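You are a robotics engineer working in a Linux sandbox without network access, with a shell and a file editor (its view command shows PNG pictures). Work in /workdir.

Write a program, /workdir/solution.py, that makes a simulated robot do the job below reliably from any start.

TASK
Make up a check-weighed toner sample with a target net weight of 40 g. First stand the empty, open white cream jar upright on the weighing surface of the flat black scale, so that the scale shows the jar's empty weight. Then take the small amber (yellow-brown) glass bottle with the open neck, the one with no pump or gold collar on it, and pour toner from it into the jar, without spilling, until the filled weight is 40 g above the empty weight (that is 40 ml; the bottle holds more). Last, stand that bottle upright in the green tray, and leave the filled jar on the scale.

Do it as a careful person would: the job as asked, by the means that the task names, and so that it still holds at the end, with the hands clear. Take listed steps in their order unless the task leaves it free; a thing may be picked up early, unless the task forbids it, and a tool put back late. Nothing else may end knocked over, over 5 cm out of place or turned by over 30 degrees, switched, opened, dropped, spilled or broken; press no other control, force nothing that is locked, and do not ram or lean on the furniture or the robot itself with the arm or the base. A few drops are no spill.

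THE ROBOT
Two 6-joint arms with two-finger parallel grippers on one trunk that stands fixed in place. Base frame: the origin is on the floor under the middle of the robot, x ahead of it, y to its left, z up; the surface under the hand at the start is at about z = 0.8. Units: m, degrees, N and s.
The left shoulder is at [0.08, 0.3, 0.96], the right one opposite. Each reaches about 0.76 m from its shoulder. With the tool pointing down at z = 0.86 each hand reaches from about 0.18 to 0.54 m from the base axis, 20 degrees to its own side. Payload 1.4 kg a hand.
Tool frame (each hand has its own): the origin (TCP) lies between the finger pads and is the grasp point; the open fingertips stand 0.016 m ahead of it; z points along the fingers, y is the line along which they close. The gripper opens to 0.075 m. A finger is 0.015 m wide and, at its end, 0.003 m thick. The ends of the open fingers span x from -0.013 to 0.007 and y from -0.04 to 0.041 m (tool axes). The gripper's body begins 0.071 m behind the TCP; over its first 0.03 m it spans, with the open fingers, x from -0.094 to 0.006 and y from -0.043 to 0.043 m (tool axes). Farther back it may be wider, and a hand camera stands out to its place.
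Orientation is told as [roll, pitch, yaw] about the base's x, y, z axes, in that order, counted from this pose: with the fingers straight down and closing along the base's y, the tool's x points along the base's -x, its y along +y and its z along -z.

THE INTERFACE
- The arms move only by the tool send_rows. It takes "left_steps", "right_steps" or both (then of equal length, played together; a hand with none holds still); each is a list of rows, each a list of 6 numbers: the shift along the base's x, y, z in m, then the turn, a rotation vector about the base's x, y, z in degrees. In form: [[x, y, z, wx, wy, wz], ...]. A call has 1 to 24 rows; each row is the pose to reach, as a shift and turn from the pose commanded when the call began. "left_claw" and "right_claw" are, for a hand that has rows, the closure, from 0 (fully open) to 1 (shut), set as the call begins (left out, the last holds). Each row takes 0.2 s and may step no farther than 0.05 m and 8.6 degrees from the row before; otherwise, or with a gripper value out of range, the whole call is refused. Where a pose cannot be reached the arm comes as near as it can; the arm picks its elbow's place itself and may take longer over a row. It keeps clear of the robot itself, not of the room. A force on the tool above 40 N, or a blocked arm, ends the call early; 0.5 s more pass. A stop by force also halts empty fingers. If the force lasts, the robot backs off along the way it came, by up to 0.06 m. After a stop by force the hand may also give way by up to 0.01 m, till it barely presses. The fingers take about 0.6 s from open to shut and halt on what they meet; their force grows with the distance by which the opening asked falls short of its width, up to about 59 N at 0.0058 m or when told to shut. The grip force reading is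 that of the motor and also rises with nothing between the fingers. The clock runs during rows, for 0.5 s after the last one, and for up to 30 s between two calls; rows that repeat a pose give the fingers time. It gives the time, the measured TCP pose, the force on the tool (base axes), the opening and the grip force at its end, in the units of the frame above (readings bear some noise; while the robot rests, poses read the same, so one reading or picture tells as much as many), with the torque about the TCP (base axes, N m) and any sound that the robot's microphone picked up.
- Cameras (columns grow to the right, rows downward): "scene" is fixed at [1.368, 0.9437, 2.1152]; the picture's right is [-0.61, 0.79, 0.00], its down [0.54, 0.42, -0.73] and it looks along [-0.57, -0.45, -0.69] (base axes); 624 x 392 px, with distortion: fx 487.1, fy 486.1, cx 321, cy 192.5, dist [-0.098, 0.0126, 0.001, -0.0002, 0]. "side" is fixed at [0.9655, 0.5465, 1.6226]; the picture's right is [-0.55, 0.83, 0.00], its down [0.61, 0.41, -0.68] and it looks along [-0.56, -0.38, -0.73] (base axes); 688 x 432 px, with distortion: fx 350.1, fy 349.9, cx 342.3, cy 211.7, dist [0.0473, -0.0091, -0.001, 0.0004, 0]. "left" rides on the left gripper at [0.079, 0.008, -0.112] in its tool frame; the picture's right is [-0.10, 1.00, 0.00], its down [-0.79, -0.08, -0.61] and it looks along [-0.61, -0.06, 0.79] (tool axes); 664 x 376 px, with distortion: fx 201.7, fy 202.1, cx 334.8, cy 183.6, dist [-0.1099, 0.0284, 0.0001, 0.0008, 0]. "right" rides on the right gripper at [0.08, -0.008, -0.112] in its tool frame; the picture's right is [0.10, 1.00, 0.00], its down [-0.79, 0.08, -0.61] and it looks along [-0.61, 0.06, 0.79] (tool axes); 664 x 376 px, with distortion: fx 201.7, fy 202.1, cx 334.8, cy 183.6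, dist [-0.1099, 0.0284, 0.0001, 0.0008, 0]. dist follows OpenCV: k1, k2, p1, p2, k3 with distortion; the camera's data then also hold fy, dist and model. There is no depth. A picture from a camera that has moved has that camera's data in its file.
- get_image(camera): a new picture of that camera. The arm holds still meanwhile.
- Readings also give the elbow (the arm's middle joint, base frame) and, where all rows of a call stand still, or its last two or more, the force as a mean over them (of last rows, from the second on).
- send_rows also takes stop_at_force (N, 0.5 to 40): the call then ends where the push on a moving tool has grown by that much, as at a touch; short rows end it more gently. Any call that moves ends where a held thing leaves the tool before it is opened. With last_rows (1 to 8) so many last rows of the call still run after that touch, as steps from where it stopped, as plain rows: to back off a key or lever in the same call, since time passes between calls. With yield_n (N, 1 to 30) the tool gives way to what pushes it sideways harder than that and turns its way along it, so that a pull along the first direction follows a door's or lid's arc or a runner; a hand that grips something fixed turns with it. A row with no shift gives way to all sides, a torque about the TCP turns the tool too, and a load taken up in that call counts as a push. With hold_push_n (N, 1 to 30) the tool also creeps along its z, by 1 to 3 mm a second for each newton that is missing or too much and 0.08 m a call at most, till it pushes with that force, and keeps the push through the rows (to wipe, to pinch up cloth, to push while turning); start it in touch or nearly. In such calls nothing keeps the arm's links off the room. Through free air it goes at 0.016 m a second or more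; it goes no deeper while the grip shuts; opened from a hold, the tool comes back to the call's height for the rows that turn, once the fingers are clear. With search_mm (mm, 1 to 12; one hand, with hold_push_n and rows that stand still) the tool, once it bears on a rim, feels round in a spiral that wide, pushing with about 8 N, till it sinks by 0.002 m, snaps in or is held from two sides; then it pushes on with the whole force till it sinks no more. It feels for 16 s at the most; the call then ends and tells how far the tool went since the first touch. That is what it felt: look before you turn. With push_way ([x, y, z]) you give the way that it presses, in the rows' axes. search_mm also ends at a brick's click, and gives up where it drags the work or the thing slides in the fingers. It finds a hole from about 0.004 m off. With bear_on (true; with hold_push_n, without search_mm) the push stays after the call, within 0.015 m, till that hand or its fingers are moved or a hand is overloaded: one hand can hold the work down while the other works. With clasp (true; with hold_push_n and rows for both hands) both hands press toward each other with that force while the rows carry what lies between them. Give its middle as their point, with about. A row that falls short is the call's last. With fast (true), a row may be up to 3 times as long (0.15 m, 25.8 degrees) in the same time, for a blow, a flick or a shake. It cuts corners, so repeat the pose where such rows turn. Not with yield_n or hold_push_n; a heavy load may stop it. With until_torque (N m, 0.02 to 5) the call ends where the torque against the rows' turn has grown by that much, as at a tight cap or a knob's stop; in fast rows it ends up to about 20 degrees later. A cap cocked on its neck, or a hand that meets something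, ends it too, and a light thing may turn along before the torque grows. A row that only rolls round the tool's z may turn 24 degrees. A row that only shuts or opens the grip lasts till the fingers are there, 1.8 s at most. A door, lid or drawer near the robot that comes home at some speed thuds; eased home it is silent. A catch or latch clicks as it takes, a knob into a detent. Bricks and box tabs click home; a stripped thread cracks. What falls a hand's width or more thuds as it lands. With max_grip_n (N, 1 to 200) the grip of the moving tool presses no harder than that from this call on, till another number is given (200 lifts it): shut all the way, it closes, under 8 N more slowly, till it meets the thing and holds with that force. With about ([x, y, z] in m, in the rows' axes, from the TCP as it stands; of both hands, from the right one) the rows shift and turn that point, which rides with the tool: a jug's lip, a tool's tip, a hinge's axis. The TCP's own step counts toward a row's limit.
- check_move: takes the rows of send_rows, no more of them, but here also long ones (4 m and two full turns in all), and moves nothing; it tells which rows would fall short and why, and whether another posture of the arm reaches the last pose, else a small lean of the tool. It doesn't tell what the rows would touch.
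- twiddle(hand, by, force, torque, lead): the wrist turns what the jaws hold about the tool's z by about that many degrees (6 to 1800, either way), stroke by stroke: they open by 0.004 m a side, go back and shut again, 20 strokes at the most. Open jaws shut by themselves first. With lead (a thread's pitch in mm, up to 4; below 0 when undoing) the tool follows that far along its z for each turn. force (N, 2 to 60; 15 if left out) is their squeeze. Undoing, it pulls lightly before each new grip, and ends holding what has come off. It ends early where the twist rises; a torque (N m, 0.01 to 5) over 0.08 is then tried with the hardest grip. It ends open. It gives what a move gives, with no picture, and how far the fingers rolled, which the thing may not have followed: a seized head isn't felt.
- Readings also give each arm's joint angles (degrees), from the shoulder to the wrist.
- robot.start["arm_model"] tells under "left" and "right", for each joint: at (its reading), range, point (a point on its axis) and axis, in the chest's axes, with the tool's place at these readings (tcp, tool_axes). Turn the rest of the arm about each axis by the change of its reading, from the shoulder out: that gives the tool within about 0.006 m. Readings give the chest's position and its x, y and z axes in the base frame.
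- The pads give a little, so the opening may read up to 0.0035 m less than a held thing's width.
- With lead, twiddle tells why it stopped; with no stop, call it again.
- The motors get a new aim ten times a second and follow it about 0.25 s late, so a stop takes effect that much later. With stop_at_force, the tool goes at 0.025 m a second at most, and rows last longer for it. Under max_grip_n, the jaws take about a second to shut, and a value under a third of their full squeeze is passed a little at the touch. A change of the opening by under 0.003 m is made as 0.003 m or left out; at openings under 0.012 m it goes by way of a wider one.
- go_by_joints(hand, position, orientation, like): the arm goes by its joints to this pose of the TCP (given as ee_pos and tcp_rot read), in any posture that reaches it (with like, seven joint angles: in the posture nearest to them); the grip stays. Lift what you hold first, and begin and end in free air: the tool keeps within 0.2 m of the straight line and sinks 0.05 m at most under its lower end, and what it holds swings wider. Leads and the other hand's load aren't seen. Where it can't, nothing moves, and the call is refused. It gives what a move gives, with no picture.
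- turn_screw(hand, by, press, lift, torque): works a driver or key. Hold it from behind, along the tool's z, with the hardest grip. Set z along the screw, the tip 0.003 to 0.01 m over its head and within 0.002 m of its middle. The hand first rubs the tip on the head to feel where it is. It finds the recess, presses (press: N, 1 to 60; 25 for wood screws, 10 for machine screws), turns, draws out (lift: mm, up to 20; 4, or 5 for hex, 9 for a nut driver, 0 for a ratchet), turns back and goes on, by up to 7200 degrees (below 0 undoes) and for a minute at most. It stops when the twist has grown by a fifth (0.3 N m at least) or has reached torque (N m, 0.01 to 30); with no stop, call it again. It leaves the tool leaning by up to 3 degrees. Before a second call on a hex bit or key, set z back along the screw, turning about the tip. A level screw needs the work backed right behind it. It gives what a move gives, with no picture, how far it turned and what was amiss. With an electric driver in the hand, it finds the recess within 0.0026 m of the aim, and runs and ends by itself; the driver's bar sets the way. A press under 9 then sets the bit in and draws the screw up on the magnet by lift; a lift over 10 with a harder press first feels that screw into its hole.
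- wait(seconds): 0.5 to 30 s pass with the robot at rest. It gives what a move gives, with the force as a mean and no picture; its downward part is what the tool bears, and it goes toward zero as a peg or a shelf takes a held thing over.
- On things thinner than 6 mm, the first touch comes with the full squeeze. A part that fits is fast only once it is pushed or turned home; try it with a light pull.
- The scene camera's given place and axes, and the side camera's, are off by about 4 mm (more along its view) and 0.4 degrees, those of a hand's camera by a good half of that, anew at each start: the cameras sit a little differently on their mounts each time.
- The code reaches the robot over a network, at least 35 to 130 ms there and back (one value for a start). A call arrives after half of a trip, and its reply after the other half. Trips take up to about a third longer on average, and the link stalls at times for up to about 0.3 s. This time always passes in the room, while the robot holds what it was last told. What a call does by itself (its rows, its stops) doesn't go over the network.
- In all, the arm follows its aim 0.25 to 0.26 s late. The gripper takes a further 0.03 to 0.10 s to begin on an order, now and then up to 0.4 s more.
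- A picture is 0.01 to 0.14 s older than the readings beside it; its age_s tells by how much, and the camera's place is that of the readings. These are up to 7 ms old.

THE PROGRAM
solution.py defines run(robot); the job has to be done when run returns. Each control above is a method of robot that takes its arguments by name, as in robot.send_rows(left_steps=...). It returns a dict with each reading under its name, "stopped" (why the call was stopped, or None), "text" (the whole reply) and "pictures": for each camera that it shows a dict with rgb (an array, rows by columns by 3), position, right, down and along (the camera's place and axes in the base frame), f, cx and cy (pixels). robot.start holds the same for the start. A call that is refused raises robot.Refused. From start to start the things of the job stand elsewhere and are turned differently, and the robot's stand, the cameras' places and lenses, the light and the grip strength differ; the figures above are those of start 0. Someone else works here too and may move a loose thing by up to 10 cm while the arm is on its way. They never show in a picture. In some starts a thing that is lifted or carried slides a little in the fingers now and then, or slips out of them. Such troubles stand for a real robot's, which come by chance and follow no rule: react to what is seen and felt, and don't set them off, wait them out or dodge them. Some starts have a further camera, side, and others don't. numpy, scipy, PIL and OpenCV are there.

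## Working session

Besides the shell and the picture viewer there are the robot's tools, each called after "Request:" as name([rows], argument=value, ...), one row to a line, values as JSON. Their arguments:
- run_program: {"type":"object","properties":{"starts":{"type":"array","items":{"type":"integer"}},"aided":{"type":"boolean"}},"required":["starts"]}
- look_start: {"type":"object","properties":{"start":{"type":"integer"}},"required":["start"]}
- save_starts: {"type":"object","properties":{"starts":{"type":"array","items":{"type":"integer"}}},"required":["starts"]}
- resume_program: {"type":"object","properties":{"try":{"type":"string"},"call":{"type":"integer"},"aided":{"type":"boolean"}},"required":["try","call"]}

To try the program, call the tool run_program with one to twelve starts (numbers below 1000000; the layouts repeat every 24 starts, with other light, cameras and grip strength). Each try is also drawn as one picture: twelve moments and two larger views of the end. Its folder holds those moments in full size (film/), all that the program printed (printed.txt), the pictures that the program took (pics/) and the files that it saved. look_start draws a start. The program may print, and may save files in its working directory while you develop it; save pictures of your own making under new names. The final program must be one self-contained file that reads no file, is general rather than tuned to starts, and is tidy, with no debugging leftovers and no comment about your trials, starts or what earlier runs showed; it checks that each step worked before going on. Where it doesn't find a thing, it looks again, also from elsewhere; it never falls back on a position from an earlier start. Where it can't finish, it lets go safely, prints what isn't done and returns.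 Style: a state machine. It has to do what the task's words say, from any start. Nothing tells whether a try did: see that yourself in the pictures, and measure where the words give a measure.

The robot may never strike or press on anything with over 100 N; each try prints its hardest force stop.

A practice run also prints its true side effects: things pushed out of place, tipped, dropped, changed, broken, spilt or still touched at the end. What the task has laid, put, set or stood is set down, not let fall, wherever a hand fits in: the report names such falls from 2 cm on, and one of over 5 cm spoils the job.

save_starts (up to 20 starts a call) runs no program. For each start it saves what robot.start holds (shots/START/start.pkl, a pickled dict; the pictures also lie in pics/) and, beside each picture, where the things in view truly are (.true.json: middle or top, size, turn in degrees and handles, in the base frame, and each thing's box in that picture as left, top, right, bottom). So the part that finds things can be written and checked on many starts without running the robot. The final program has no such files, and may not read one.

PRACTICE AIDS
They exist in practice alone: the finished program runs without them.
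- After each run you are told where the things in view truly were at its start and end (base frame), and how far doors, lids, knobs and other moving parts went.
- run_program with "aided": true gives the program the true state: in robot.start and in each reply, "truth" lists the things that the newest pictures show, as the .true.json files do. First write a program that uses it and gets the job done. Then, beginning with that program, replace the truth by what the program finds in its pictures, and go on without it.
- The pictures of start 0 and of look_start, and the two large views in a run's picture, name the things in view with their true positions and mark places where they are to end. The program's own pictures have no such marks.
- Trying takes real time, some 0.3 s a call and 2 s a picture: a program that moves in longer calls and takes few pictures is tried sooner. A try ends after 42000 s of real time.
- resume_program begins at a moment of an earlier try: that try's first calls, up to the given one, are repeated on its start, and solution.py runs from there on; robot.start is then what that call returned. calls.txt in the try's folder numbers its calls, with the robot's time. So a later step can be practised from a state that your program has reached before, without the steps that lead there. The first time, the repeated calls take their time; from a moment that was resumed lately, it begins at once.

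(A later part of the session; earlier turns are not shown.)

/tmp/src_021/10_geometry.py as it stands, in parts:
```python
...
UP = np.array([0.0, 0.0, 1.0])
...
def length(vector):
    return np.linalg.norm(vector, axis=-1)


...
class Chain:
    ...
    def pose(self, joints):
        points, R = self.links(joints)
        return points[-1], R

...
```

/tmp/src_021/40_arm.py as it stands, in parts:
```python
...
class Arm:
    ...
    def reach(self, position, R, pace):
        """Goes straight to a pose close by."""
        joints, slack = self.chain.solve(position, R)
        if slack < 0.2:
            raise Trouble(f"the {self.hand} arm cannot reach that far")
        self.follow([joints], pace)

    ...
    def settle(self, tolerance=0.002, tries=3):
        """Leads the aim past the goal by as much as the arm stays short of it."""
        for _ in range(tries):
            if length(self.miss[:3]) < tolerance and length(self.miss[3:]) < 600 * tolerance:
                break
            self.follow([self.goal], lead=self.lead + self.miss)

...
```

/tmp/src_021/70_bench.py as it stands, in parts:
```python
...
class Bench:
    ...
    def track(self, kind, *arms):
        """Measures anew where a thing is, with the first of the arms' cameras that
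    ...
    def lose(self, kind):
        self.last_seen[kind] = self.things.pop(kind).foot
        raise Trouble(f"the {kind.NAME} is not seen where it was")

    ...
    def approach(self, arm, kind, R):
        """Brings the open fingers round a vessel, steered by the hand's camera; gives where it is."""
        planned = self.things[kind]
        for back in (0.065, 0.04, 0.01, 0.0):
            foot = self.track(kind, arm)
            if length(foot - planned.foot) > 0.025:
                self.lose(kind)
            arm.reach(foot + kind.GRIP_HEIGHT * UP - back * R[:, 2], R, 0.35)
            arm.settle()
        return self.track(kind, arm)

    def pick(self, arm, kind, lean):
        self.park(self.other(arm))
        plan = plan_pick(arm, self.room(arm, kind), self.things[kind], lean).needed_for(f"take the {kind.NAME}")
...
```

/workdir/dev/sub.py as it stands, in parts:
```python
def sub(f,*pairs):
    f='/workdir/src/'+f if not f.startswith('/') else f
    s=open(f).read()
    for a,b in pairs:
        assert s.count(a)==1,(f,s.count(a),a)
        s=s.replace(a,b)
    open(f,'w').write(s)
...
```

View /workdir/view/a.png

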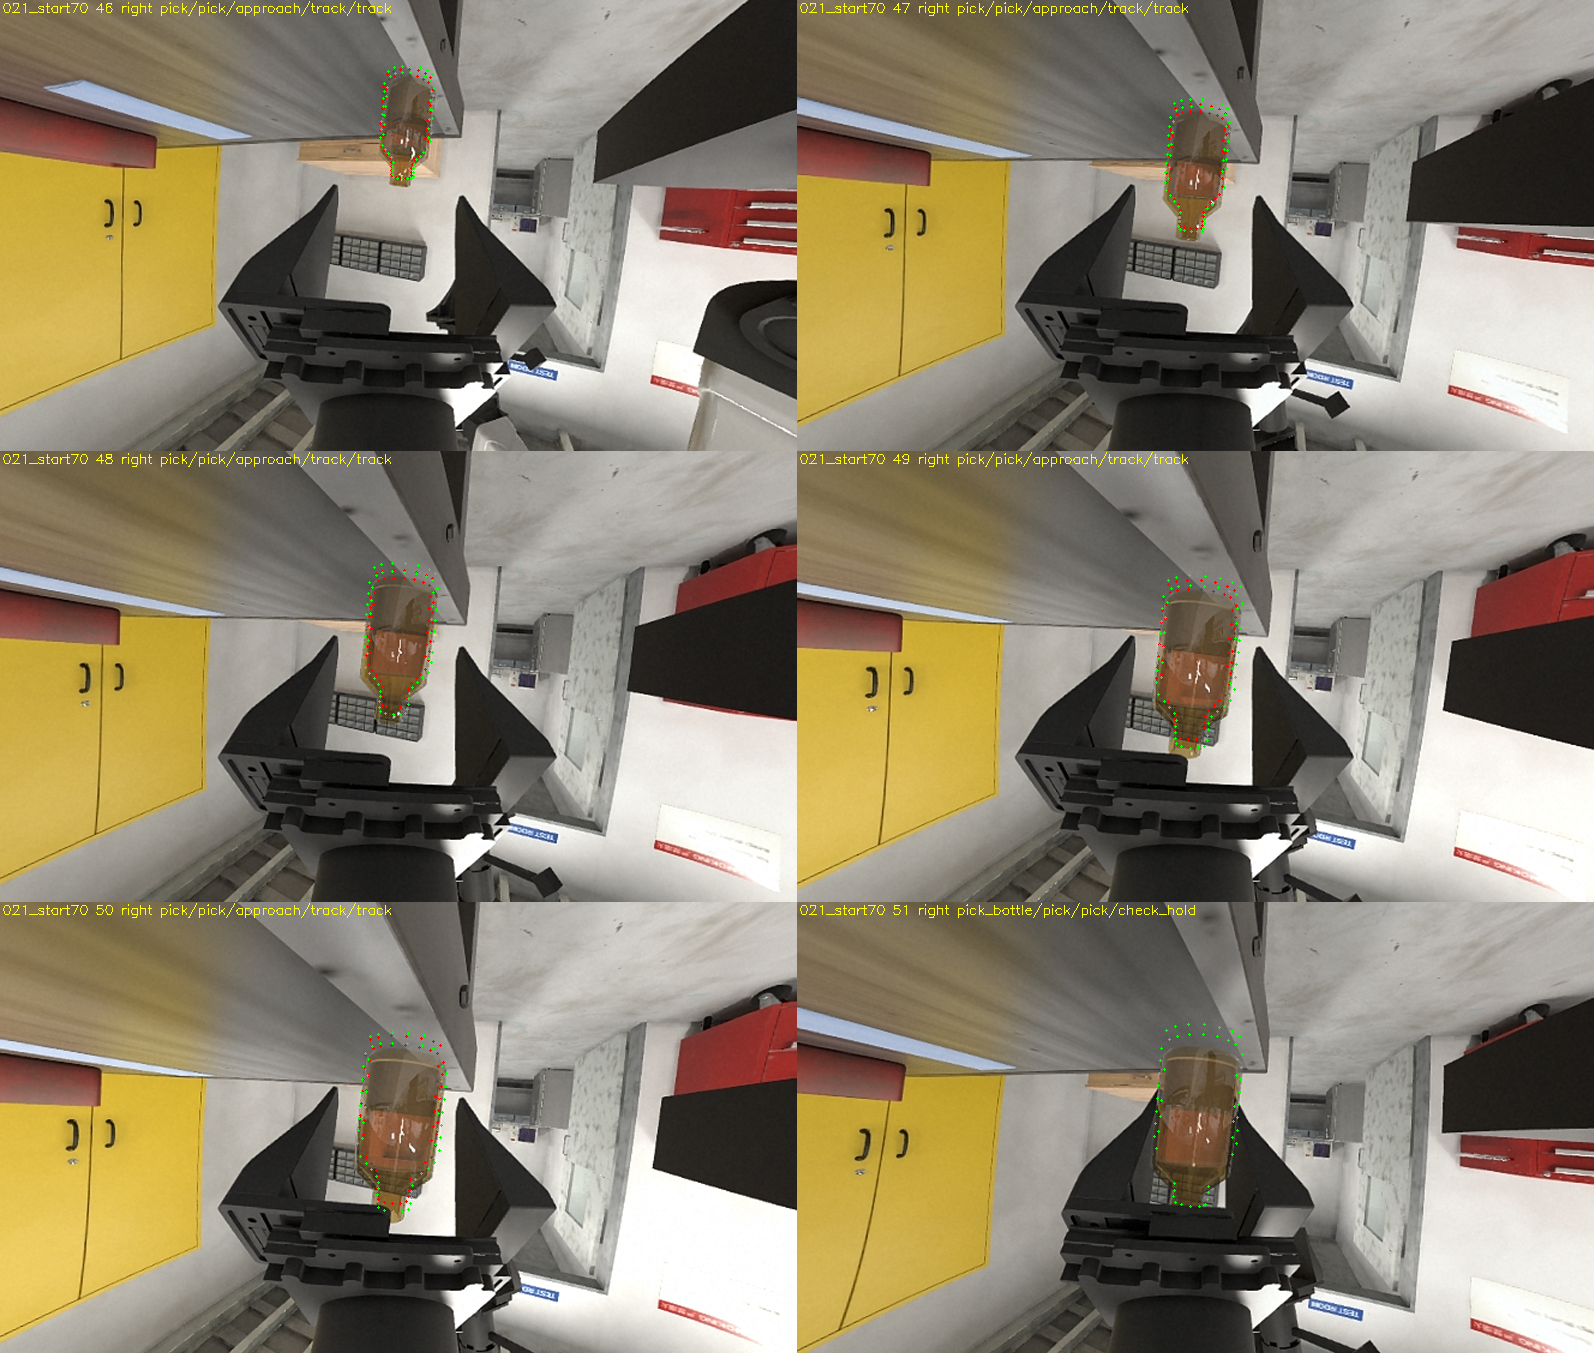

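```bash
cd /workdir && cat src/20_camera.py src/30_things.py
```

```text
# ----------------------------------------------------------------------------
# Cameras and outline fitting
# ----------------------------------------------------------------------------

class Picture:
    """A picture with its lens, and the image planes worked out from it."""

    def __init__(self, data):
        self.rgb = np.asarray(data["rgb"], np.float32)
        self.focal = np.array([data["f"], data.get("fy", data["f"])], float)
        self.centre = np.array([data["cx"], data["cy"]], float)
        self.dist = np.asarray(data.get("dist", np.zeros(5)), float)
        self.position = np.asarray(data["position"], float)
        axes = np.stack([data["right"], data["down"], data["along"]], 1)
        self.axes = Rotation.from_matrix(axes).as_matrix()
        self.blockers = np.zeros((0, 4))
        self._planes = {}

    def placed(self, position, axes):
        """The same picture, taken to be made from another camera pose."""
        other = object.__new__(Picture)
        other.__dict__.update(self.__dict__, position=position, axes=axes)
        return other

    def nudged(self, twist):
        return self.placed(self.position + twist[:3], from_rotvec(twist[3:]) @ self.axes)

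    def project(self, points):
        local = (points - self.position) @ self.axes
        depth = np.maximum(local[..., 2], 1e-3)
        x, y = np.clip(local[..., 0] / depth, -4, 4), np.clip(local[..., 1] / depth, -4, 4)
        k1, k2, p1, p2, k3 = self.dist
        r2 = x * x + y * y
        gain = 1 + r2 * (k1 + r2 * (k2 + r2 * k3))
        bent = np.stack([x * gain + 2 * p1 * x * y + p2 * (r2 + 2 * x * x),
                         y * gain + p1 * (r2 + 2 * y * y) + 2 * p2 * x * y], -1)
        return self.centre + self.focal * bent

    def inside(self, pixels, border=2):
        size = np.array(self.rgb.shape[1::-1])
        return ((pixels >= border) & (pixels <= size - 1 - border)).all(-1)

    def shows(self, points, border=2):
        """Whether points lie in the frame with no part of the robot in front of them."""
        ahead = unit(points - self.position) @ self.axes[:, 2] > 0.3
        framed = self.inside(self.project(points), border)
        return ahead & framed & ~hidden(self.position, points, self.blockers)

    def pixel_size(self, point):
        """Metres that one pixel covers at a point."""
        return length(point - self.position) / self.focal[0]

    def plane(self, name, blur=0.7):
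        """'light' is the root of the brightness; 'amber' and 'green' are colour shares
        with the picture's own colour cast taken out, and 'vivid' is any colour."""
        key = (name, round(blur, 1))
        if key not in self._planes:
            if "balanced" not in self._planes:
                self._planes["balanced"] = white_balanced(self.rgb)
            r, g, b = cv2.split(cv2.GaussianBlur(self._planes["balanced"], (0, 0), blur))
            total = (r + g + b) / 3 + 12.0
            if name == "light":
                plane = np.sqrt(total / 128.0)
            elif name == "amber":
                plane = (r - b) / total
            elif name == "green":
                plane = (g - np.maximum(r, b)) / total
            else:
                plane = (np.maximum(np.maximum(r, g), b) - np.minimum(np.minimum(r, g), b)) / total
            self._planes[key] = plane.astype(np.float32)
        return self._planes[key]

    def sample(self, name, pixels, blur=0.7):
        return sample(self.plane(name, blur), pixels)


def hidden(first, second, spheres):
    """Whether one of the spheres lies between a point and each of some other points."""
    offset, ray = spheres[:, :3] - first, second - first
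    ahead = unit(ray) @ offset.T
    hit = ((offset ** 2).sum(1) - ahead ** 2 < spheres[:, 3] ** 2) & (ahead > 0)
    return (hit & (ahead < length(ray)[..., None])).any(-1)


def white_balanced(rgb):
    """Takes out the colour cast, given that most of the room is grey."""
    pixels = rgb[::3, ::3].reshape(-1, 3)
    pixels = pixels[(pixels.min(1) > 35) & (pixels.max(1) < 240)]
    if len(pixels) < 100:
        return rgb
    shares = pixels / pixels.mean(1, keepdims=True)
    cast = np.median(shares, 0)
    for spread in (0.08, 0.05):
        near = length(shares - cast) < spread
        if near.any():
            cast = np.median(shares[near], 0)
    return (rgb / cast).astype(np.float32)


def sample(plane, pixels):
    flat = pixels.reshape(-1, 2).astype(np.float32)
    count = len(flat)
    flat = np.pad(flat, ((0, -count % 1024), (0, 0))).reshape(-1, 1024, 2)
    values = cv2.remap(plane, flat, None, cv2.INTER_LINEAR, borderMode=cv2.BORDER_REPLICATE)
    return values.ravel()[:count].reshape(pixels.shape[:-1])


class Outline:
    """Points on a thing's edges: the edge's tangent there, a direction that points
    out across it, and whether the outside is lighter (1), darker (-1) or either (0)."""

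    def __init__(self, points, tangents, outward, polarity):
        self.points, self.tangents, self.outward = points, tangents, outward
        self.polarity = np.asarray(polarity, float)

    def seen_in(self, picture):
        """The points' pixels and the edges' outward normals in the picture."""
        pixels = picture.project(self.points)
        along = picture.project(self.points + 1e-4 * self.tangents) - pixels
        out = picture.project(self.points + 1e-4 * self.outward) - pixels
        normals = unit(np.stack([along[..., 1], -along[..., 0]], -1))
        return pixels, normals * np.sign((normals * out).sum(-1))[..., None]

    def signed(self, step):
        return np.where(self.polarity == 0, np.abs(step), step * self.polarity)


def edge_steps(picture, name, pixels, normals, blur):
    """How much lighter a plane is just outside the edge points than just inside."""
    reach = 1.3 * blur * normals
    return picture.sample(name, pixels + reach, blur) - picture.sample(name, pixels - reach, blur)


class Fit:
    """Result of fit_outline: the values, how well the edges pin them down (inverse
    covariance), and the share of the visible outline that lies on an edge."""

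    def __init__(self, values, information, support, visible):
        self.values, self.information = values, information
        self.support, self.visible = support, visible


def fit_outline(model, sigma, planes=("light",), softness=1.0, contrast=0.06):
    """Fits values, expected at 0 within sigma, so that model(values), a picture and an
    outline, lies on the picture's edges: a random search first, then least squares."""
    sigma = np.asarray(sigma, float)
    count = len(sigma)
    mean = np.zeros(count)

    def linearised(at):
        picture, outline = model(at * sigma)
        pixels, normals = outline.seen_in(picture)
        moved = [model((at + 1e-3 * e) * sigma) for e in np.eye(count)]
        jacobian = np.stack([(p.project(o.points) - pixels) * 1e3 for p, o in moved], -1)
        return picture, outline, pixels, normals, jacobian, picture.shows(outline.points)

    def response(picture, outline, pixels, normals, blur):
        steps = [edge_steps(picture, name, pixels, normals, blur) for name in planes]
        return sum(outline.signed(step) for step in steps)

    random, spread = np.random.default_rng(0), np.eye(count)
    for blur in (4.0, 3.0, 3.0, 2.0, 2.0, 1.4, 1.4):
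        picture, outline, pixels, normals, jacobian, visible = linearised(mean)
        trials = random.multivariate_normal(np.zeros(count), spread, 1200)
        moved = pixels + np.einsum("nij,tj->tni", jacobian, trials)
        evidence = np.tanh(response(picture, outline, moved, normals, blur) / (2 * contrast))
        score = (evidence * (visible & picture.inside(moved))).sum(1)
        best = trials[np.argsort(score - 0.5 * ((mean + trials) ** 2).sum(1))[-60:]]
        mean, spread = mean + best.mean(0), 1.3 * np.cov(best.T)
    for reach in softness * np.array([5.0, 3.0, 2.0, 2.0]):
        picture, outline, pixels, normals, jacobian, visible = linearised(mean)
        offsets = np.arange(-reach, reach + 0.1, 0.5)
        probes = pixels + offsets[:, None, None] * normals
        profile = response(picture, outline, probes, normals, 0.7 * softness).T
        peak = profile.max(1)
        near = np.abs(offsets - offsets[profile.argmax(1), None]) < 1.6 * softness
        crest = np.clip(profile - 0.6 * peak[:, None], 0, None) * near
        found = crest @ offsets / (crest.sum(1) + 1e-9)
        trust = visible * np.clip(peak / contrast, 0, 1)
        rows, step = np.einsum("nij,ni->nj", jacobian, normals), np.zeros(count)
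        for _ in range(6):
            weight = trust / (1 + ((found - rows @ step) / (0.35 * reach)) ** 2)
            information = rows.T @ (rows * weight[:, None])
            step = np.linalg.solve(information + np.eye(count), rows.T @ (weight * found) - mean)
        mean = mean + step
    support = (weight > 0.4).sum() / max(visible.sum(), 1)
    return Fit(mean * sigma, information / np.outer(sigma, sigma), support, visible.mean())


# ----------------------------------------------------------------------------
# The shapes of the things of the job
# ----------------------------------------------------------------------------

TABLE = 0.8


def rounded_rectangle(width, depth, radius, spacing):
    """Points round a rectangle with rounded corners, and their outward normals."""
    points, normals = [], []
    for quarter, (across, along) in enumerate([(width, depth), (depth, width)] * 2):
        R = turn(2, 90 * quarter)
        count = round((along - 2 * radius) / spacing)
        for share in (np.arange(count) + 0.5) / count - 0.5:
            points.append(R @ [across / 2, (along - 2 * radius) * share, 0])
            normals.append(R[:, 0])
        for way in toward([15, 45, 75]) if radius > spacing / 2 else []:
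            points.append(R @ ([across / 2 - radius, along / 2 - radius, 0] + radius * way))
            normals.append(R @ way)
    return np.array(points), np.array(normals)


def ring_of_spheres(radius, z, size):
    """Spheres (x, y, z, radius) that fill out a round body's edge at one height."""
    return [(*((radius - size) * way + z * UP), size) for way in toward(np.arange(0, 360, 45))]


def block_distance(points, size, corner, top, wall=None):
    """Distance from an upright block with rounded corners, or from its wall alone."""
    flat = np.abs(points[..., :2]) - (np.asarray(size) / 2 - corner)
    side = length(np.maximum(flat, 0)) + np.minimum(flat.max(-1), 0) - corner
    if wall is not None:
        side = np.abs(side + wall / 2) - wall / 2
    return prism_distance(side, points[..., 2] - top)


def prism_distance(side, above):
    outside = np.hypot(np.maximum(side, 0), np.maximum(above, 0))
    return outside + np.minimum(np.maximum(side, above), 0)


class Thing:
    """Where a thing is, or a stack of places where it may be: its foot's middle and its axes."""

    PLANES = ("light",)

    def __init__(self, foot, axes=np.eye(3)):
        self.foot, self.axes = np.asarray(foot, float), axes

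    @property
    def pose(self):
        return self.foot, self.axes

    def at(self, local):
        return self.foot + apply(self.axes, local)

    def local(self, point):
        return (point - self.foot) @ self.axes

    def slid(self, dx, dy, yaw=0.0, dz=0.0):
        return type(self)(self.foot + [dx, dy, dz], turn(2, yaw) @ self.axes)

    def seen_from(self, position, R):
        """The thing in the frame of a tool at this pose."""
        return type(self)((self.foot - position) @ R, R.T @ self.axes)

    def carried_by(self, position, R):
        """The thing, given in the tool's frame, when the tool is at this pose."""
        return type(self)(position + R @ self.foot, R @ self.axes)

    def tool_for(self, foot, axes):
        """The tool's pose that brings the thing, given in the tool's frame, to a place."""
        R = axes @ self.axes.T
        return foot - R @ self.foot, R

    @property
    def tilt(self):
        return np.degrees(np.arccos(np.clip(self.axes[..., 2, 2], -1.0, 1.0)))

    def covers(self, points, margin=0.0):
        """Whether points lie over or under the thing, widened by a margin."""
        return block_distance(self.local(points), self.SIZE, self.RADIUS, 1.0) < margin

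    def outline(self, eye, like=None):
        """The edges that an eye sees of the thing, or the same ones as it sees of one close by."""
        points, tangents, outward, polarity = self.edges((like or self).local(eye))
        return Outline(self.at(points), tangents @ self.axes.T, outward @ self.axes.T, polarity)


class Stand(Thing):
    """The robot's own plate, mast and shoulders."""

    def distance(self, points):
        shoulders = np.abs(points - [0.06, 0.0, 0.0]) - [0.0, 0.3, 0.0]
        return np.minimum.reduce([
            block_distance(points - [0.04, 0.0, 0.0], [0.25, 0.87], 0.0, 0.865),
            block_distance(points - [-0.05, 0.0, 0.0], 0.08, 0.04, 2.0),
            block_distance(shoulders, 0.13, 0.065, 1.01)])


class Display(Thing):
    SIZE = np.array([0.061, 0.025])
    FRAME = rounded_rectangle(*SIZE, 0.001, 0.004)
    TEXT = rounded_rectangle(0.044, 0.016, 0.001, 0.008)[0]

    def edges(self, eye):
        points, outward = self.FRAME
        return points, np.cross(UP, outward), outward, -np.ones(len(points))


class Scale(Thing):
    """Its x runs along the display's text, its y from the display to the pan."""

    NAME = "scale"
    SIZE, RADIUS, HEIGHT, FLOOR = np.array([0.17, 0.22]), 0.02, 0.018, 0.018
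    PAN, PAN_SIZE = np.array([0.0, 0.018, HEIGHT]), np.array([0.146, 0.14])
    DISPLAY = np.array([0.0, -0.086, 0.0184])
    RIM = rounded_rectangle(0.1685, 0.2187, RADIUS, 0.008)

    @property
    def display(self):
        return Display(self.at(self.DISPLAY), self.axes)

    def edges(self, eye):
        rim, out = self.RIM
        far = ((eye - rim) * out).sum(1) < 0
        points = np.r_[rim[far] + 0.0166 * UP, Display.FRAME[0] + self.DISPLAY]
        outward = np.r_[out[far], Display.FRAME[1]]
        polarity = np.where(np.arange(len(points)) < far.sum(), 1, -1)
        return points, np.cross(UP, outward), outward, polarity

    def distance(self, points):
        return block_distance(self.local(points), self.SIZE, self.RADIUS, self.HEIGHT + 0.003)

    def spots(self):
        """The pan's middle, or a little nearer to the robot where that is far away, and its cost."""
        middle = self.at(self.PAN)
        nearer = -np.clip(length(middle[:2]) - 0.52, 0.0, 0.035) * toward(heading_of(middle))
        return self.at([self.PAN + np.clip(nearer @ self.axes, -0.025, 0.025)]), np.zeros(1)

    def carries(self, jar):
        off = np.abs(self.local(jar.foot) - self.PAN)
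        return off[2] < 0.005 and (off[:2] < self.PAN_SIZE / 2 - 0.025).all()


class Tray(Thing):
    NAME, PLANES = "tray", ("green",)
    SIZE, RADIUS, HEIGHT, FLOOR = np.array([0.24, 0.18]), 0.016, 0.035, 0.004
    RIM = rounded_rectangle(*SIZE, RADIUS, 0.012)
    BOTTOM = rounded_rectangle(*(SIZE - 0.012), RADIUS, 0.012)

    def edges(self, eye):
        (rim, rim_out), (bottom, bottom_out) = self.RIM, self.BOTTOM
        far = ((eye - rim) * rim_out).sum(1) < 0.15 * eye[2]
        near = ((eye - bottom) * bottom_out).sum(1) > 0.25 * eye[2]
        points = np.r_[rim[far] + (self.HEIGHT - 0.001) * UP, bottom[near] + 0.001 * UP]
        outward = np.r_[rim_out[far], bottom_out[near]]
        return points, np.cross(UP, outward), outward, -np.ones(len(points))

    def distance(self, points):
        return block_distance(self.local(points), self.SIZE, self.RADIUS, self.HEIGHT, wall=0.008)

    def spots(self):
        """Places on the floor, well inside the wall, and their costs."""
        u, v = combinations(np.linspace(-1, 1, 11), np.linspace(-1, 1, 7))
        spots = np.stack([0.075 * u, 0.045 * v, np.full(len(u), self.FLOOR)], 1)
        return self.at(spots), 0.3 * np.maximum(u ** 4, v ** 4) + 0.02 * (u ** 2 + v ** 2)

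    def carries(self, bottle):
        return self.covers(bottle.foot, -0.02)


class Vessel(Thing):
    """A round thing. SIDES are stretches of its wall (radius and height of both ends, number
    of points); ARCS are half circles (radius, height, 1 on the eye's side or -1 beyond,
    polarity, number of points); those with a polarity lie inside the silhouette and show from above."""

    def edges(self, eye):
        facing, reach = heading_of(eye), max(length(eye[:2]), 1e-3)
        parts = []
        for r0, z0, r1, z1, count in self.SIDES:
            share = ((np.arange(count) + 0.5) / count)[:, None]
            grazing = (r0 + (r1 - r0) / (z1 - z0) * (eye[2] - z0)) / reach
            for side in (-1, 1) if abs(grazing) < 0.8 else ():
                way = toward(np.full(count, facing + side * math.degrees(math.acos(grazing))))
                along = (r1 - r0) * way + (z1 - z0) * UP
                parts.append((r0 * way + z0 * UP + share * along, unit(along), way, np.zeros(count)))
        for radius, z, side, polarity, count in self.ARCS:
            if polarity and eye[2] < z + 0.12 * reach:
                continue
            flip = 1.0 if eye[2] > z else -1.0
            way = side * flip * toward(facing + np.linspace(-60, 60, count))
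            outward = way + (UP if z > self.HEIGHT / 2 else -UP) * (polarity == 0)
            parts.append((radius * way + z * UP, np.cross(UP, way), outward, np.full(count, polarity)))
        return [np.concatenate(column) for column in zip(*parts)]

    def distance(self, points):
        points = self.local(points)
        off_axis = length(points[..., :2])
        return np.min([prism_distance(off_axis - r, points[..., 2] - z) for r, z in self.STEPS], 0)


class Jar(Vessel):
    NAME = "jar"
    SIZE, RADIUS, HEIGHT = 0.068, 0.034, 0.056
    GRIP_HEIGHT, GRIP_FORCE = 0.027, 35
    STEPS = [(RADIUS, 0.041), (0.03, HEIGHT)]
    SIDES = [(RADIUS, 0.004, RADIUS, 0.038, 6), (0.03, 0.047, 0.03, HEIGHT, 2)]
    ARCS = [(0.033, 0.002, 1, 0, 7), (0.0335, 0.039, 1, -1, 7), (0.0265, HEIGHT, 1, 1, 9),
            (0.03, HEIGHT, -1, 0, 9)]
    SPHERES = np.array(ring_of_spheres(0.035, 0.01, 0.012) + ring_of_spheres(0.034, 0.04, 0.016))


class Bottle(Vessel):
    NAME, PLANES = "bottle", ("light", "amber")
    SIZE, RADIUS, HEIGHT, MOUTH = 0.044, 0.022, 0.088, 0.008
    GRIP_HEIGHT, GRIP_FORCE = 0.034, 50
    STEPS = [(RADIUS, 0.061), (0.016, 0.068), (0.01, HEIGHT)]
    SIDES = [(RADIUS, 0.004, RADIUS, 0.058, 8), (RADIUS, 0.059, 0.0095, 0.073, 4),
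             (0.0093, 0.074, 0.0093, HEIGHT, 4), (0.0197, 0.006, 0.0197, 0.056, 6)]
    ARCS = [(0.0215, 0.0003, 1, 0, 7), (0.0197, 0.0045, 1, 0, 7), (0.0093, HEIGHT, -1, 0, 5)]
    SPHERES = np.array(ring_of_spheres(0.023, 0.005, 0.006) + ring_of_spheres(RADIUS, 0.055, 0.008)
                       + [(0, 0, z, 0.022) for z in (0.022, 0.035, 0.048)] + [(0, 0, 0.08, 0.012)])
```

```bash
cd /workdir/dev && for s in 59 67 70 77 78 81 84 87 88 91; do echo "$s" $(grep -E 'off centre' ../runs/021_start$s/log.txt | sed 's/off centre//'); grep 'plan pour' ../runs/021_start$s/log.txt | head -1; grep -B2 'POUR 91' ../runs/021_start$s/log.txt | grep held; done; grep -h -E '^  slide' ../runs/021_start*/log.txt | tr -d '[]' | awk '{d=sqrt($2*$2+$4*$4); h[int(d)]++} END{for(i=0;i<35;i++) if(h[i]) printf "%d:%d ",i,h[i]; print ""}'
```

```text
59 [-0.0003 -0.0004 0.0004] [ 0.0029 0. -0.0025] [ 0.0004 -0.0001 -0.0003]
  plan pour [248.   -0.5  10.    0. ] left 0.42 (9, 6, 69) [ 42.  46.  56.  71.  94. -51.]
    held err 81 [-2.  3.  5.] 90 89.7
67 [-0.0012 0.0016 -0.0008] [-0.0019 0. 0.0022]
  plan pour [ 56.      0.    -40.      0.014] left 2.29 (10, 4, 71) [26. 54. 46. 50. 79. 64.]
    held err 71 [-2.  2.  3.] 90 89.7
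70 [ 0.0005 -0.0008 0. ] [ 0.0015 0.0002 -0.0076]
  plan pour [296.      0.     20.      0.014] right 1.18 (15, 5, 91) [35. 48. 52. 64. 89. 85.]
    held err 70 [-3.  2.  0.] 86 89.4
77 [ 0.0014 -0.0003 -0.0014] [ 0.0009 -0.0012 0.0008]
  plan pour [276.   0.  10.   0.] right 0.05 (15, 7, 94) [ 25.  42.  64.  70.  89. 102.]
    held err 78 [-2.  2. -0.] 89 89.3
78 [-0.003 -0.0008 -0.0013] [-0.0076 -0.0017 -0.0034] [-0. 0.0007 0.0006]
  plan pour [292.      0.     30.      0.014] right 2.18 (2, 6, 66) [27. 62. 28. 65. 86. 77.]
    held err 78 [-1.  2. -4.] 89 89.5
81 [ 0.0011 0.0003 -0.0001] [ 0.0005 0.0002 -0.0008] [-0.0005 0.0016 -0.0004]
  plan pour [244.   0.  10.   0.] left 0.28 (16, 7, 88) [ 35.  35.  75.  62.  91. -74.]
    held err 85 [-3.  0.  3.] 90 89.6
84 [-0.0004 0.0009 0.0003] [ 0.0004 -0.0008 0.0005]
  plan pour [276.   0.   0.   0.] right 0.03 (10, 7, 96) [ 21.  46.  57.  78.  87. 105.]
    held err 72 [-2.  1. -1.] 88 89.2
87 [-0.0007 0.0004 -0.0004] [ 0.0005 -0.0009 -0.0001]
  plan pour [236.   0.  10.   0.] left 0.61 (11, 7, 71) [ 35.  51.  47.  72.  91. -79.]
    held err 72 [-3. -0.  1.] 90 89.5
88 [-0.0009 -0.0004 -0.0013] [-0.0003 0.0005 -0.0007]
  plan pour [ 60.      0.    -30.      0.007] left 1.78 (9, 4, 71) [27. 54. 44. 57. 87. 70.]
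    held err 76 [-1.  1.  2.] 90 89.4
91 [ 0.0017 0.0012 -0.0011] [ 0.0008 -0.0009 -0.0002] [-0.0006 0.0006 0.0022]
  plan pour [ 56.      0.    -40.      0.014] left 2.19 (10, 5, 70) [26. 54. 46. 50. 79. 63.]
    held err 82 [-2.  1.  3.] 90 89.5
0:37 1:24 2:43 3:8 4:5 5:2 6:2 19:1 23:1 
```

```bash
cd /workdir/dev && grep -B14 -A22 'TROUBLE the bottle slipped' ../runs/021_start59/log.txt | grep -v -E 'tint|plan view' | cut -c1-190; echo; grep -B6 -A10 'TROUBLE the bottle has slid' ../runs/021_start91/log.txt | cut -c1-190;  echo; grep -B6 -A10 'TROUBLE the jar has slid' ../runs/021_start81/log.txt | cut -c1-190
```

```text
  refit bottle 0.49 1.0 [-2.3 -0.1 -0.  -0.5 -0.2]
    track err 50 [-1.3 -1.4  0.5]
  off centre [ 0.0029  0.     -0.0025]
   l t=197.0 n=2 p=[0.4751 0.3043 0.8352] miss=[-2.4  0.2 -1.3  0.1  0.2  0.2] lead=[ 3. -1.  1.] gap=0.0423 
  plan rise left 0.0 (33, 20, 116) [ -2.  11. 142. -30.  86.  -1.]
   l t=200.4 n=9 p=[0.4673 0.3038 0.8832] miss=[ 5.3  0.8  5.9  0.2 -2.4  0.1] lead=[ 3. -1. 10.] gap=0.0423 
    held err 51 [-4. -2. -1.] 3 2.4
  slide [ 0. -0. -0.]
STATE pour 200.4
  plan pour [248.   -0.5  10.    0. ] left 0.42 (9, 6, 69) [ 42.  46.  56.  71.  94. -51.]
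  plan beside left 1.47 (33, 29, 113) [ 17.  34.  91.  30.  35. -61.]
  carry [0.469 0.304 0.854] [0.472 0.179 0.853] [0.476 0.06  0.853] 0.854 0
   l t=203.1 n=24 p=[0.4745 0.2448 0.8982] miss=[  -0.1 -187.3   -8.8    0.    -1.2  -67.2] lead=[0. 0. 5.] gap=0.0 stopped in row 7 (left hand): the held thing left the tool; the commanded 
TROUBLE the bottle slipped out of the left hand
STATE recover 203.1
   l t=204.5 n=2 p=[0.4745 0.2445 0.8982] miss=[ 0.   0.3 -0.  -0.  -0.1  0. ] lead=[0. 0. 0.] gap=0.0749 
  plan rise left 1.05 (42, 94, -11) [  1.   2. 133. -11.  71. -12.]
   l t=206.3 n=6 p=[0.4728 0.2441 0.9514] miss=[ 1.6  0.7 -2.  -0.1 -0.7  0. ] lead=[ 0.  0. 10.] gap=0.0749 
   l t=209.8 n=14 p=[0.2964 0.5132 1.0207] miss=[-0.   3.3 -3.3  0.2  0.4  0.6] lead=[0. 0. 5.] gap=0.0749 
STATE find_things 209.8
  guess bottle [0.445 0.295 0.8  ] 0.86
   l t=212.9 n=10 p=[0.3969 0.2947 0.972 ] miss=[-0.4 -0.5 -1.8 -0.1 -0.7 -0.2] lead=[0. 0. 5.] gap=0.0749 
  recognise bottle 0.44 [-15.   0.   0.]
  refit bottle 0.53 1.0 [11.6  3.5 -0.1 -0.1 -0.8]
   l t=217.0 n=15 p=[0.4106 0.2558 0.9735] miss=[ 0.7  0.8 -4.4  0.3  0.2  0.5] lead=[0. 0. 5.] gap=0.0749 
  recognise bottle 0.48 [ 0. 15.  0.]
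  refit bottle 0.51 1.0 [ -2.8 -10.1   0.1  -0.8  -0.7]
  FOUND bottle 55 [0.4419 0.2992 0.8   ] -180 [ 0. -2. -0.] 0
  scale err [-5.2  1.2  0. ]
STATE pick_bottle 217.0
  plan take the bottle left 0.12 (21, 11, 17) [-19. -21. 153.  -3.  57. -23.]
   l t=225.8 n=19 p=[0.3634 0.3246 0.9084] miss=[-0.3  0.7 -3.4 -0.1 -0.6 -0.1] lead=[0. 0. 5.] gap=0.0749 

  off centre [ 0.0008 -0.0009 -0.0002]
   l t=228.3 n=2 p=[0.4236 0.0999 0.834 ] miss=[-2.6  0.3 -1.9  0.3  0.3  0.1] lead=[ 4. -1.  1.] gap=0.0419 
  plan rise left 0.0 (35, 18, 92) [ 29.  13. 140. -29.  91.   0.]
   l t=231.7 n=9 p=[0.4173 0.1041 0.8825] miss=[ 3.8 -4.   4.6 -1.1 -2.   0.1] lead=[ 4. -1. 10.] gap=0.0407 
    held err 53 [-10.   5. -24.] 2 2.5
  slide [ -2.   0. -23.]
TROUBLE the bottle has slid in the left hand
STATE recover 231.7
  plan rise left 0.0 (39, 41, 92) [ 29.   5. 136. -16.  91.   0.]
   l t=233.6 n=6 p=[0.4176 0.1033 0.9134] miss=[ 3.6 -3.2  5.3 -1.1 -2.   0.2] lead=[ 4. -1. 10.] gap=0.0407 
STATE put_aside 233.6
  plan put its load aside left 0.24 (35, 14, 95) [ 29.   3. 134. -13.  91.   0.]
  carry [0.419 0.102 0.861] [0.42  0.101 0.858] [0.421 0.1   0.855] 0.861 0
   l t=234.5 n=1 p=[0.4211 0.1017 0.9156] miss=[ 2.5 -3.4 -3.1 -0.5 -1.   0.1] lead=[0. 0. 5.] gap=0.0407 
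   l t=235.4 n=1 p=[0.4231 0.1    0.9096] miss=[ 0.6 -1.7  2.9 -0.4 -0.7 -0.1] lead=[ 3. -3.  2.] gap=0.0407 
    held err 54 [-8.  5. -1.] 0 0.8
  slide [ 0. -0. -0.]

  off centre [ 0.0011  0.0003 -0.0001]
   r t=177.1 n=2 p=[ 0.3188 -0.208   0.826 ] miss=[-1.2 -0.5 -0.6  0.1  0.2  0.1] lead=[-1.  0. -3.] gap=0.065 
  plan rise right 0.0 (32, 18, 27) [ 14.  -5. 143.  17.  71. -35.]
   r t=180.5 n=9 p=[ 0.3132 -0.2087  0.8845] miss=[ 4.5  0.2 -4.   0.5 -1.2  0. ] lead=[-1.  0. 10.] gap=0.0652 
    held err 40 [ -2.   1. -14.] 2 1.3
  slide [  2.  -0. -19.]
TROUBLE the jar has slid in the right hand
STATE recover 180.5
  plan rise right 0.0 (38, 40, 45) [ 14. -11. 137.  28.  71. -35.]
   r t=182.3 n=5 p=[ 0.3133 -0.2085  0.9038] miss=[ 4.4 -0.  -3.8  0.5 -1.2  0. ] lead=[-1.  0. 10.] gap=0.0652 
STATE put_aside 182.3
  plan put its load aside right 0.3 (31, 13, 15) [ 16. -12. 136.  29.  76. -25.]
  carry [ 0.318 -0.208  0.853] [ 0.32  -0.204  0.854] [ 0.321 -0.201  0.855] 0.855 0
   r t=183.9 n=4 p=[ 0.3197 -0.2016  0.9053] miss=[ 0.5  0.3 -3.9 -0.2 -0.6 -0.2] lead=[0. 0. 5.] gap=0.0652 
    held err 41 [-3. -1.  5.] 3 0.6
  slide [ 0. -0. -0.]
   r t=185.9 n=7 p=[ 0.3205 -0.2009  0.8644] miss=[-0.2 -0.3 -6.  -0.4  0.1 -0.1] lead=[0. 0. 5.] gap=0.0652 
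```

```bash
cd /workdir/dev && cat > /tmp/e2.py <<'EOF'
from sub import *
sub('70_bench.py',('''        planned = self.things[kind]
        for back in (0.065, 0.04, 0.01, 0.0):
            foot = self.track(kind, arm)
            if length(foot - planned.foot) > 0.025:
                self.lose(kind)
            arm.reach(foot + kind.GRIP_HEIGHT * UP - back * R[:, 2], R, 0.35)
            arm.settle()
        return self.track(kind, arm)
''','''        planned = self.things[kind]
        for back in (0.065, 0.04, 0.01, 0.0, 0.0):
            foot = self.track(kind, arm)
            if length(foot - planned.foot) > 0.025:
                self.lose(kind)
            if length(foot + kind.GRIP_HEIGHT * UP - arm.pose[0]) < 0.0035:
                return foot
            arm.reach(foot + kind.GRIP_HEIGHT * UP - back * R[:, 2], R, 0.35)
            arm.settle()
        return self.track(kind, arm)
'''))
EOF
PYTHONPATH=. python /tmp/e2.py && ./build.sh && python fake.py 22 && python fake.py 6; cat ../src/10_geometry.py ../src/35_display.py
```

```text
The empty jar weighs 40 g.
Done: the jar on the scale holds 41 g, and the bottle stands in the tray.
22 sim 261.1 cpu 10
The empty jar weighs 40 g.
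Done: the jar on the scale holds 41 g, and the bottle stands in the tray.
6 sim 246.1 cpu 9
import collections
import contextlib
import functools
import itertools
import math

import cv2
import numpy as np
from scipy.spatial.distance import cdist
from scipy.spatial.transform import Rotation

HANDS = ("left", "right")
UP = np.array([0.0, 0.0, 1.0])

# ----------------------------------------------------------------------------
# Rotations and arm kinematics (m, degrees; everything takes stacked arrays)
# ----------------------------------------------------------------------------

FINGERS_DOWN = np.diag([-1.0, 1.0, -1.0])
JOINT_MIN = np.array([-148.0, -88.0, 2.0, -88.0, 2.0, -118.0])
JOINT_MAX = np.array([173.0, 118.0, 175.0, 88.0, 178.0, 118.0])
SHOULDER_OFFSET = 0.02
UPPER_ARM = 0.264
FOREARM = np.array([-0.06, 0.0, 0.245])
WRIST_LINK = 0.074
WRIST_TO_TCP = np.array([0.044, 0.0, 0.1663])
ELBOW_PLAY = math.radians(8.0)


def turn(axis, degrees):
    """Rotation about the x (0), y (1) or z (2) axis."""
    angle = np.radians(np.asarray(degrees, float))
    i, j = (axis + 1) % 3, (axis + 2) % 3
    R = np.zeros(angle.shape + (3, 3))
    R[..., axis, axis] = 1.0
    R[..., i, i] = R[..., j, j] = np.cos(angle)
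    R[..., j, i] = np.sin(angle)
    R[..., i, j] = -np.sin(angle)
    return R


def from_rotvec(vector):
    return Rotation.from_rotvec(vector, degrees=True).as_matrix()


def to_rotvec(R):
    return Rotation.from_matrix(R).as_rotvec(degrees=True)


def apply(R, vector):
    return (R @ np.asarray(vector, float)[..., None])[..., 0]


def length(vector):
    return np.linalg.norm(vector, axis=-1)


def unit(vector):
    return vector / (length(vector)[..., None] + 1e-12)


def heading_of(vector):
    return np.degrees(np.arctan2(vector[..., 1], vector[..., 0]))


def toward(heading):
    return turn(2, heading)[..., 0]


def wrap(degrees):
    return (degrees + 180.0) % 360.0 - 180.0


def at_height(point, z):
    point = np.array(point, float)
    point[..., 2] = z
    return point


def leaning(heading, lean):
    """Tool orientation whose fingers lean from straight down toward a heading."""
    return turn(2, heading) @ turn(1, -np.asarray(lean, float)) @ FINGERS_DOWN


def combinations(*axes):
    """Every combination of the axes' values, as one flat array for each axis."""
    return [a.ravel() for a in np.meshgrid(*axes, indexing="ij")]


class Chain:
    """One arm's linkage. It differs from its readings by offsets of its joints and its base.
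    A shift makes up for the joints' offsets in the home posture; near full stretch it fades."""

    def __init__(self, hand, error=np.zeros(9), home=np.zeros(6)):
        self.sign = -1.0 if hand == "left" else 1.0
        self.offsets = error[:6]
        self.base = np.array([0.06, -0.3 * self.sign, 0.96]) + error[6:9]
        self.shift = self.unshifted(home - self.offsets)[0][-1] - self.unshifted(home)[0][-1]

    def unshifted(self, joints):
        q = np.asarray(joints, float) + self.offsets
        R = turn(2, self.sign * q[..., 0])
        points = [self.base + R[..., 0] * SHOULDER_OFFSET]
        for i, link in ((1, UPPER_ARM * UP), (2, FOREARM), (3, WRIST_LINK * UP)):
            R = R @ turn(1, q[..., i])
            points.append(points[-1] + R @ link)
        R = R @ turn(0, self.sign * (q[..., 4] - 90.0)) @ turn(2, self.sign * q[..., 5])
        return points + [points[-1] + R @ WRIST_TO_TCP], R

    def shift_at(self, points):
        shoulder, elbow, forearm = points[:3]
        outward = unit(forearm - shoulder)
        give = ELBOW_PLAY * length(np.cross(elbow - shoulder, outward))
        return np.minimum(give / (np.abs(outward @ self.shift) + 1e-9), 1.0)[..., None] * self.shift

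    def links(self, joints):
        """Shoulder, elbow, forearm end, wrist and TCP, then the tool's orientation."""
        points, R = self.unshifted(joints)
        return np.array(points) + self.shift_at(points), R

    def pose(self, joints):
        points, R = self.links(joints)
        return points[-1], R

    def solve(self, position, R):
        """Joint readings for a tool pose, and their slack: degrees to the nearest
        joint limit or half the millimetres to full stretch; below 0 is out of reach."""
        joints, slack = self.solve_unshifted(position, R)
        for _ in range(3 if self.shift.any() else 0):
            joints, slack = self.solve_unshifted(position - self.shift_at(self.unshifted(joints)[0]), R)
        return joints, slack

    def solve_unshifted(self, position, R):
        wrist = position - R @ WRIST_TO_TCP - self.base
        yaw = heading_of(wrist)
        local = turn(2, -yaw) @ R
        swing = np.degrees(np.arcsin(np.clip(-local[..., 1, 2], -1.0, 1.0)))
        roll = np.degrees(np.arctan2(local[..., 1, 0], local[..., 1, 1]))
        pitch = np.arctan2(local[..., 0, 2], local[..., 2, 2])
        pitch = np.where(pitch < -np.pi / 2, pitch + 2 * np.pi, pitch)
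        out = length(wrist[..., :2]) - SHOULDER_OFFSET - WRIST_LINK * np.sin(pitch)
        up = wrist[..., 2] - WRIST_LINK * np.cos(pitch)
        span, forearm = np.hypot(out, up), length(FOREARM)
        cosine = (span ** 2 - UPPER_ARM ** 2 - forearm ** 2) / (2 * UPPER_ARM * forearm)
        bend = np.arccos(np.clip(cosine, -1.0, 1.0))
        shoulder = np.arctan2(out, up) - np.arctan2(
            forearm * np.sin(bend), UPPER_ARM + forearm * np.cos(bend))
        elbow = bend - np.arctan2(FOREARM[0], FOREARM[2])
        planar = np.degrees([shoulder, elbow, pitch - shoulder - elbow])
        q = np.stack([self.sign * yaw, *planar, 90.0 + self.sign * swing, self.sign * roll], -1)
        q = q - self.offsets
        slack = np.minimum(q - JOINT_MIN, JOINT_MAX - q).min(-1)
        return q, np.minimum(slack, 500.0 * (UPPER_ARM + forearm - span))


# ----------------------------------------------------------------------------
# Reading the scale's display
# ----------------------------------------------------------------------------

DOT = 0.0005
GLYPH_WIDTH, GLYPH_HEIGHT, BASELINE, SPACE, TEXT_WIDTH = 23, 40, 32, 14, 108
# Each glyph as one stroke of a broad pen, in dots from the left end of its baseline.
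GLYPHS = {
    "0": "10,27 6,25 4,22 3,14 4,6 7,2 10,1 14,2 16,3 18,8 18,20 16,25 14,26 10,27",
    "1": "4,23 12,27 12,2 4,1 19,2",
    "2": "4,23 7,26 11,27 17,25 18,22 18,18 7,8 2,2 19,2",
    "3": "3,23 7,26 12,27 18,24 17,17 10,14 14,14 19,8 18,3 12,1 6,2 3,5",
    "4": "15,1 15,27 12,25 0,9 2,7 20,7",
    "5": "17,26 5,27 3,15 11,16 16,15 19,11 18,5 15,2 9,1 2,4",
    "6": "17,24 15,26 8,26 5,24 2,16 4,5 7,2 13,1 18,5 18,13 14,15 10,16 2,12",
    "7": "2,26 18,26 13,16 9,9 7,1",
    "8": "7,15 3,20 3,24 9,27 14,26 18,23 16,18 14,14 7,15 2,9 3,3 9,1 14,1 18,5 18,10 14,14",
    "9": "4,4 8,1 14,2 17,5 19,10 18,22 15,26 8,27 3,22 4,14 8,12 12,12 19,15",
    "g": "19,20 19,-2 16,-7 11,-8 3,-6 11,-8 16,-7 19,-2 18,9 17,2 7,2 3,5 3,14 5,19 11,20 19,16",
}


@functools.cache
def drawn(glyph):
    if glyph == " ":
        return np.zeros((GLYPH_HEIGHT, SPACE), np.float32)
    stroke = np.array([point.split(",") for point in GLYPHS[glyph].split()], int)
    ink = np.zeros((4 * GLYPH_HEIGHT, 4 * GLYPH_WIDTH), np.uint8)
    cv2.polylines(ink, [np.int32(4 * (stroke * [1, -1] + [0, BASELINE]))], False, 1, 20)
    return cv2.resize(ink.astype(np.float32), None, fx=0.25, fy=0.25, interpolation=cv2.INTER_AREA)


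def lettering(grams, smear):
    """How the middle of the display looks when it shows these grams."""
    ink = np.hstack([drawn(glyph) for glyph in f"{grams} g"])
    margin = (TEXT_WIDTH - ink.shape[1]) / 2
    ink = np.pad(ink, ((0, 0), (math.floor(margin), math.ceil(margin))))
    return -cv2.filter2D(ink, -1, smear / smear.sum(), borderType=cv2.BORDER_CONSTANT)[2:-4]


def likeness(image, pattern):
    return cv2.matchTemplate(image, pattern, cv2.TM_CCOEFF_NORMED).max()


def read_display(picture, scale):
    """The grams that the display shows, or None where the picture leaves any doubt."""
    display, eye = scale.display, picture.position
    if picture.pixel_size(display.foot) > 0.002 or not picture.shows(display.at(display.TEXT)).all():
        return None
    fit = fit_outline(lambda values: (picture, display.slid(*values).outline(eye)), [0.004, 0.004, 1.0, 0.002])
    x, y = np.meshgrid(np.arange(-57, 58) + 0.5, np.arange(24, -16, -1) - 0.5)
    pixels = picture.project(display.slid(*fit.values).at(np.stack([x, y, 0 * x], -1) * DOT))
    face = cv2.remap(picture.rgb.mean(2), pixels.astype(np.float32), None, cv2.INTER_CUBIC)
    spread = ((pixels[8:33, 45:70] - pixels[20, 57]) ** 2).sum(-1)
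    smears = [np.exp(-0.5 * spread / blur ** 2) for blur in (0.7, 0.4, 0.5, 0.6, 0.8, 0.95, 1.1)]

    shortlist = sorted(range(200), key=lambda grams: -likeness(face, lettering(grams, smears[0])))[:10]
    smear = max(smears, key=lambda smear: likeness(face, lettering(shortlist[0], smear)))
    patterns = [lettering(grams, smear) for grams in shortlist]
    scores = np.array([likeness(face, pattern) for pattern in patterns])
    best, *rivals = np.argsort(-scores)
    # The lead over a rival is 1 for a perfect picture of the best, and 0 halfway between the two.
    lead = min((scores[best] - scores[i]) / (1 - likeness(patterns[best], patterns[i])) for i in rivals)
    read_display.note = (shortlist[best], round(float(scores[best]), 2), round(float(lead), 2), round(float(max(smear[0].max(), smear[:, 0].max())), 3), round(float(smear.sum())))  #DEV
    sharp = max(smear[0].max(), smear[:, 0].max()) < 0.1
    return shortlist[best] if sharp and scores[best] > 0.85 and lead > 0.25 else None
```

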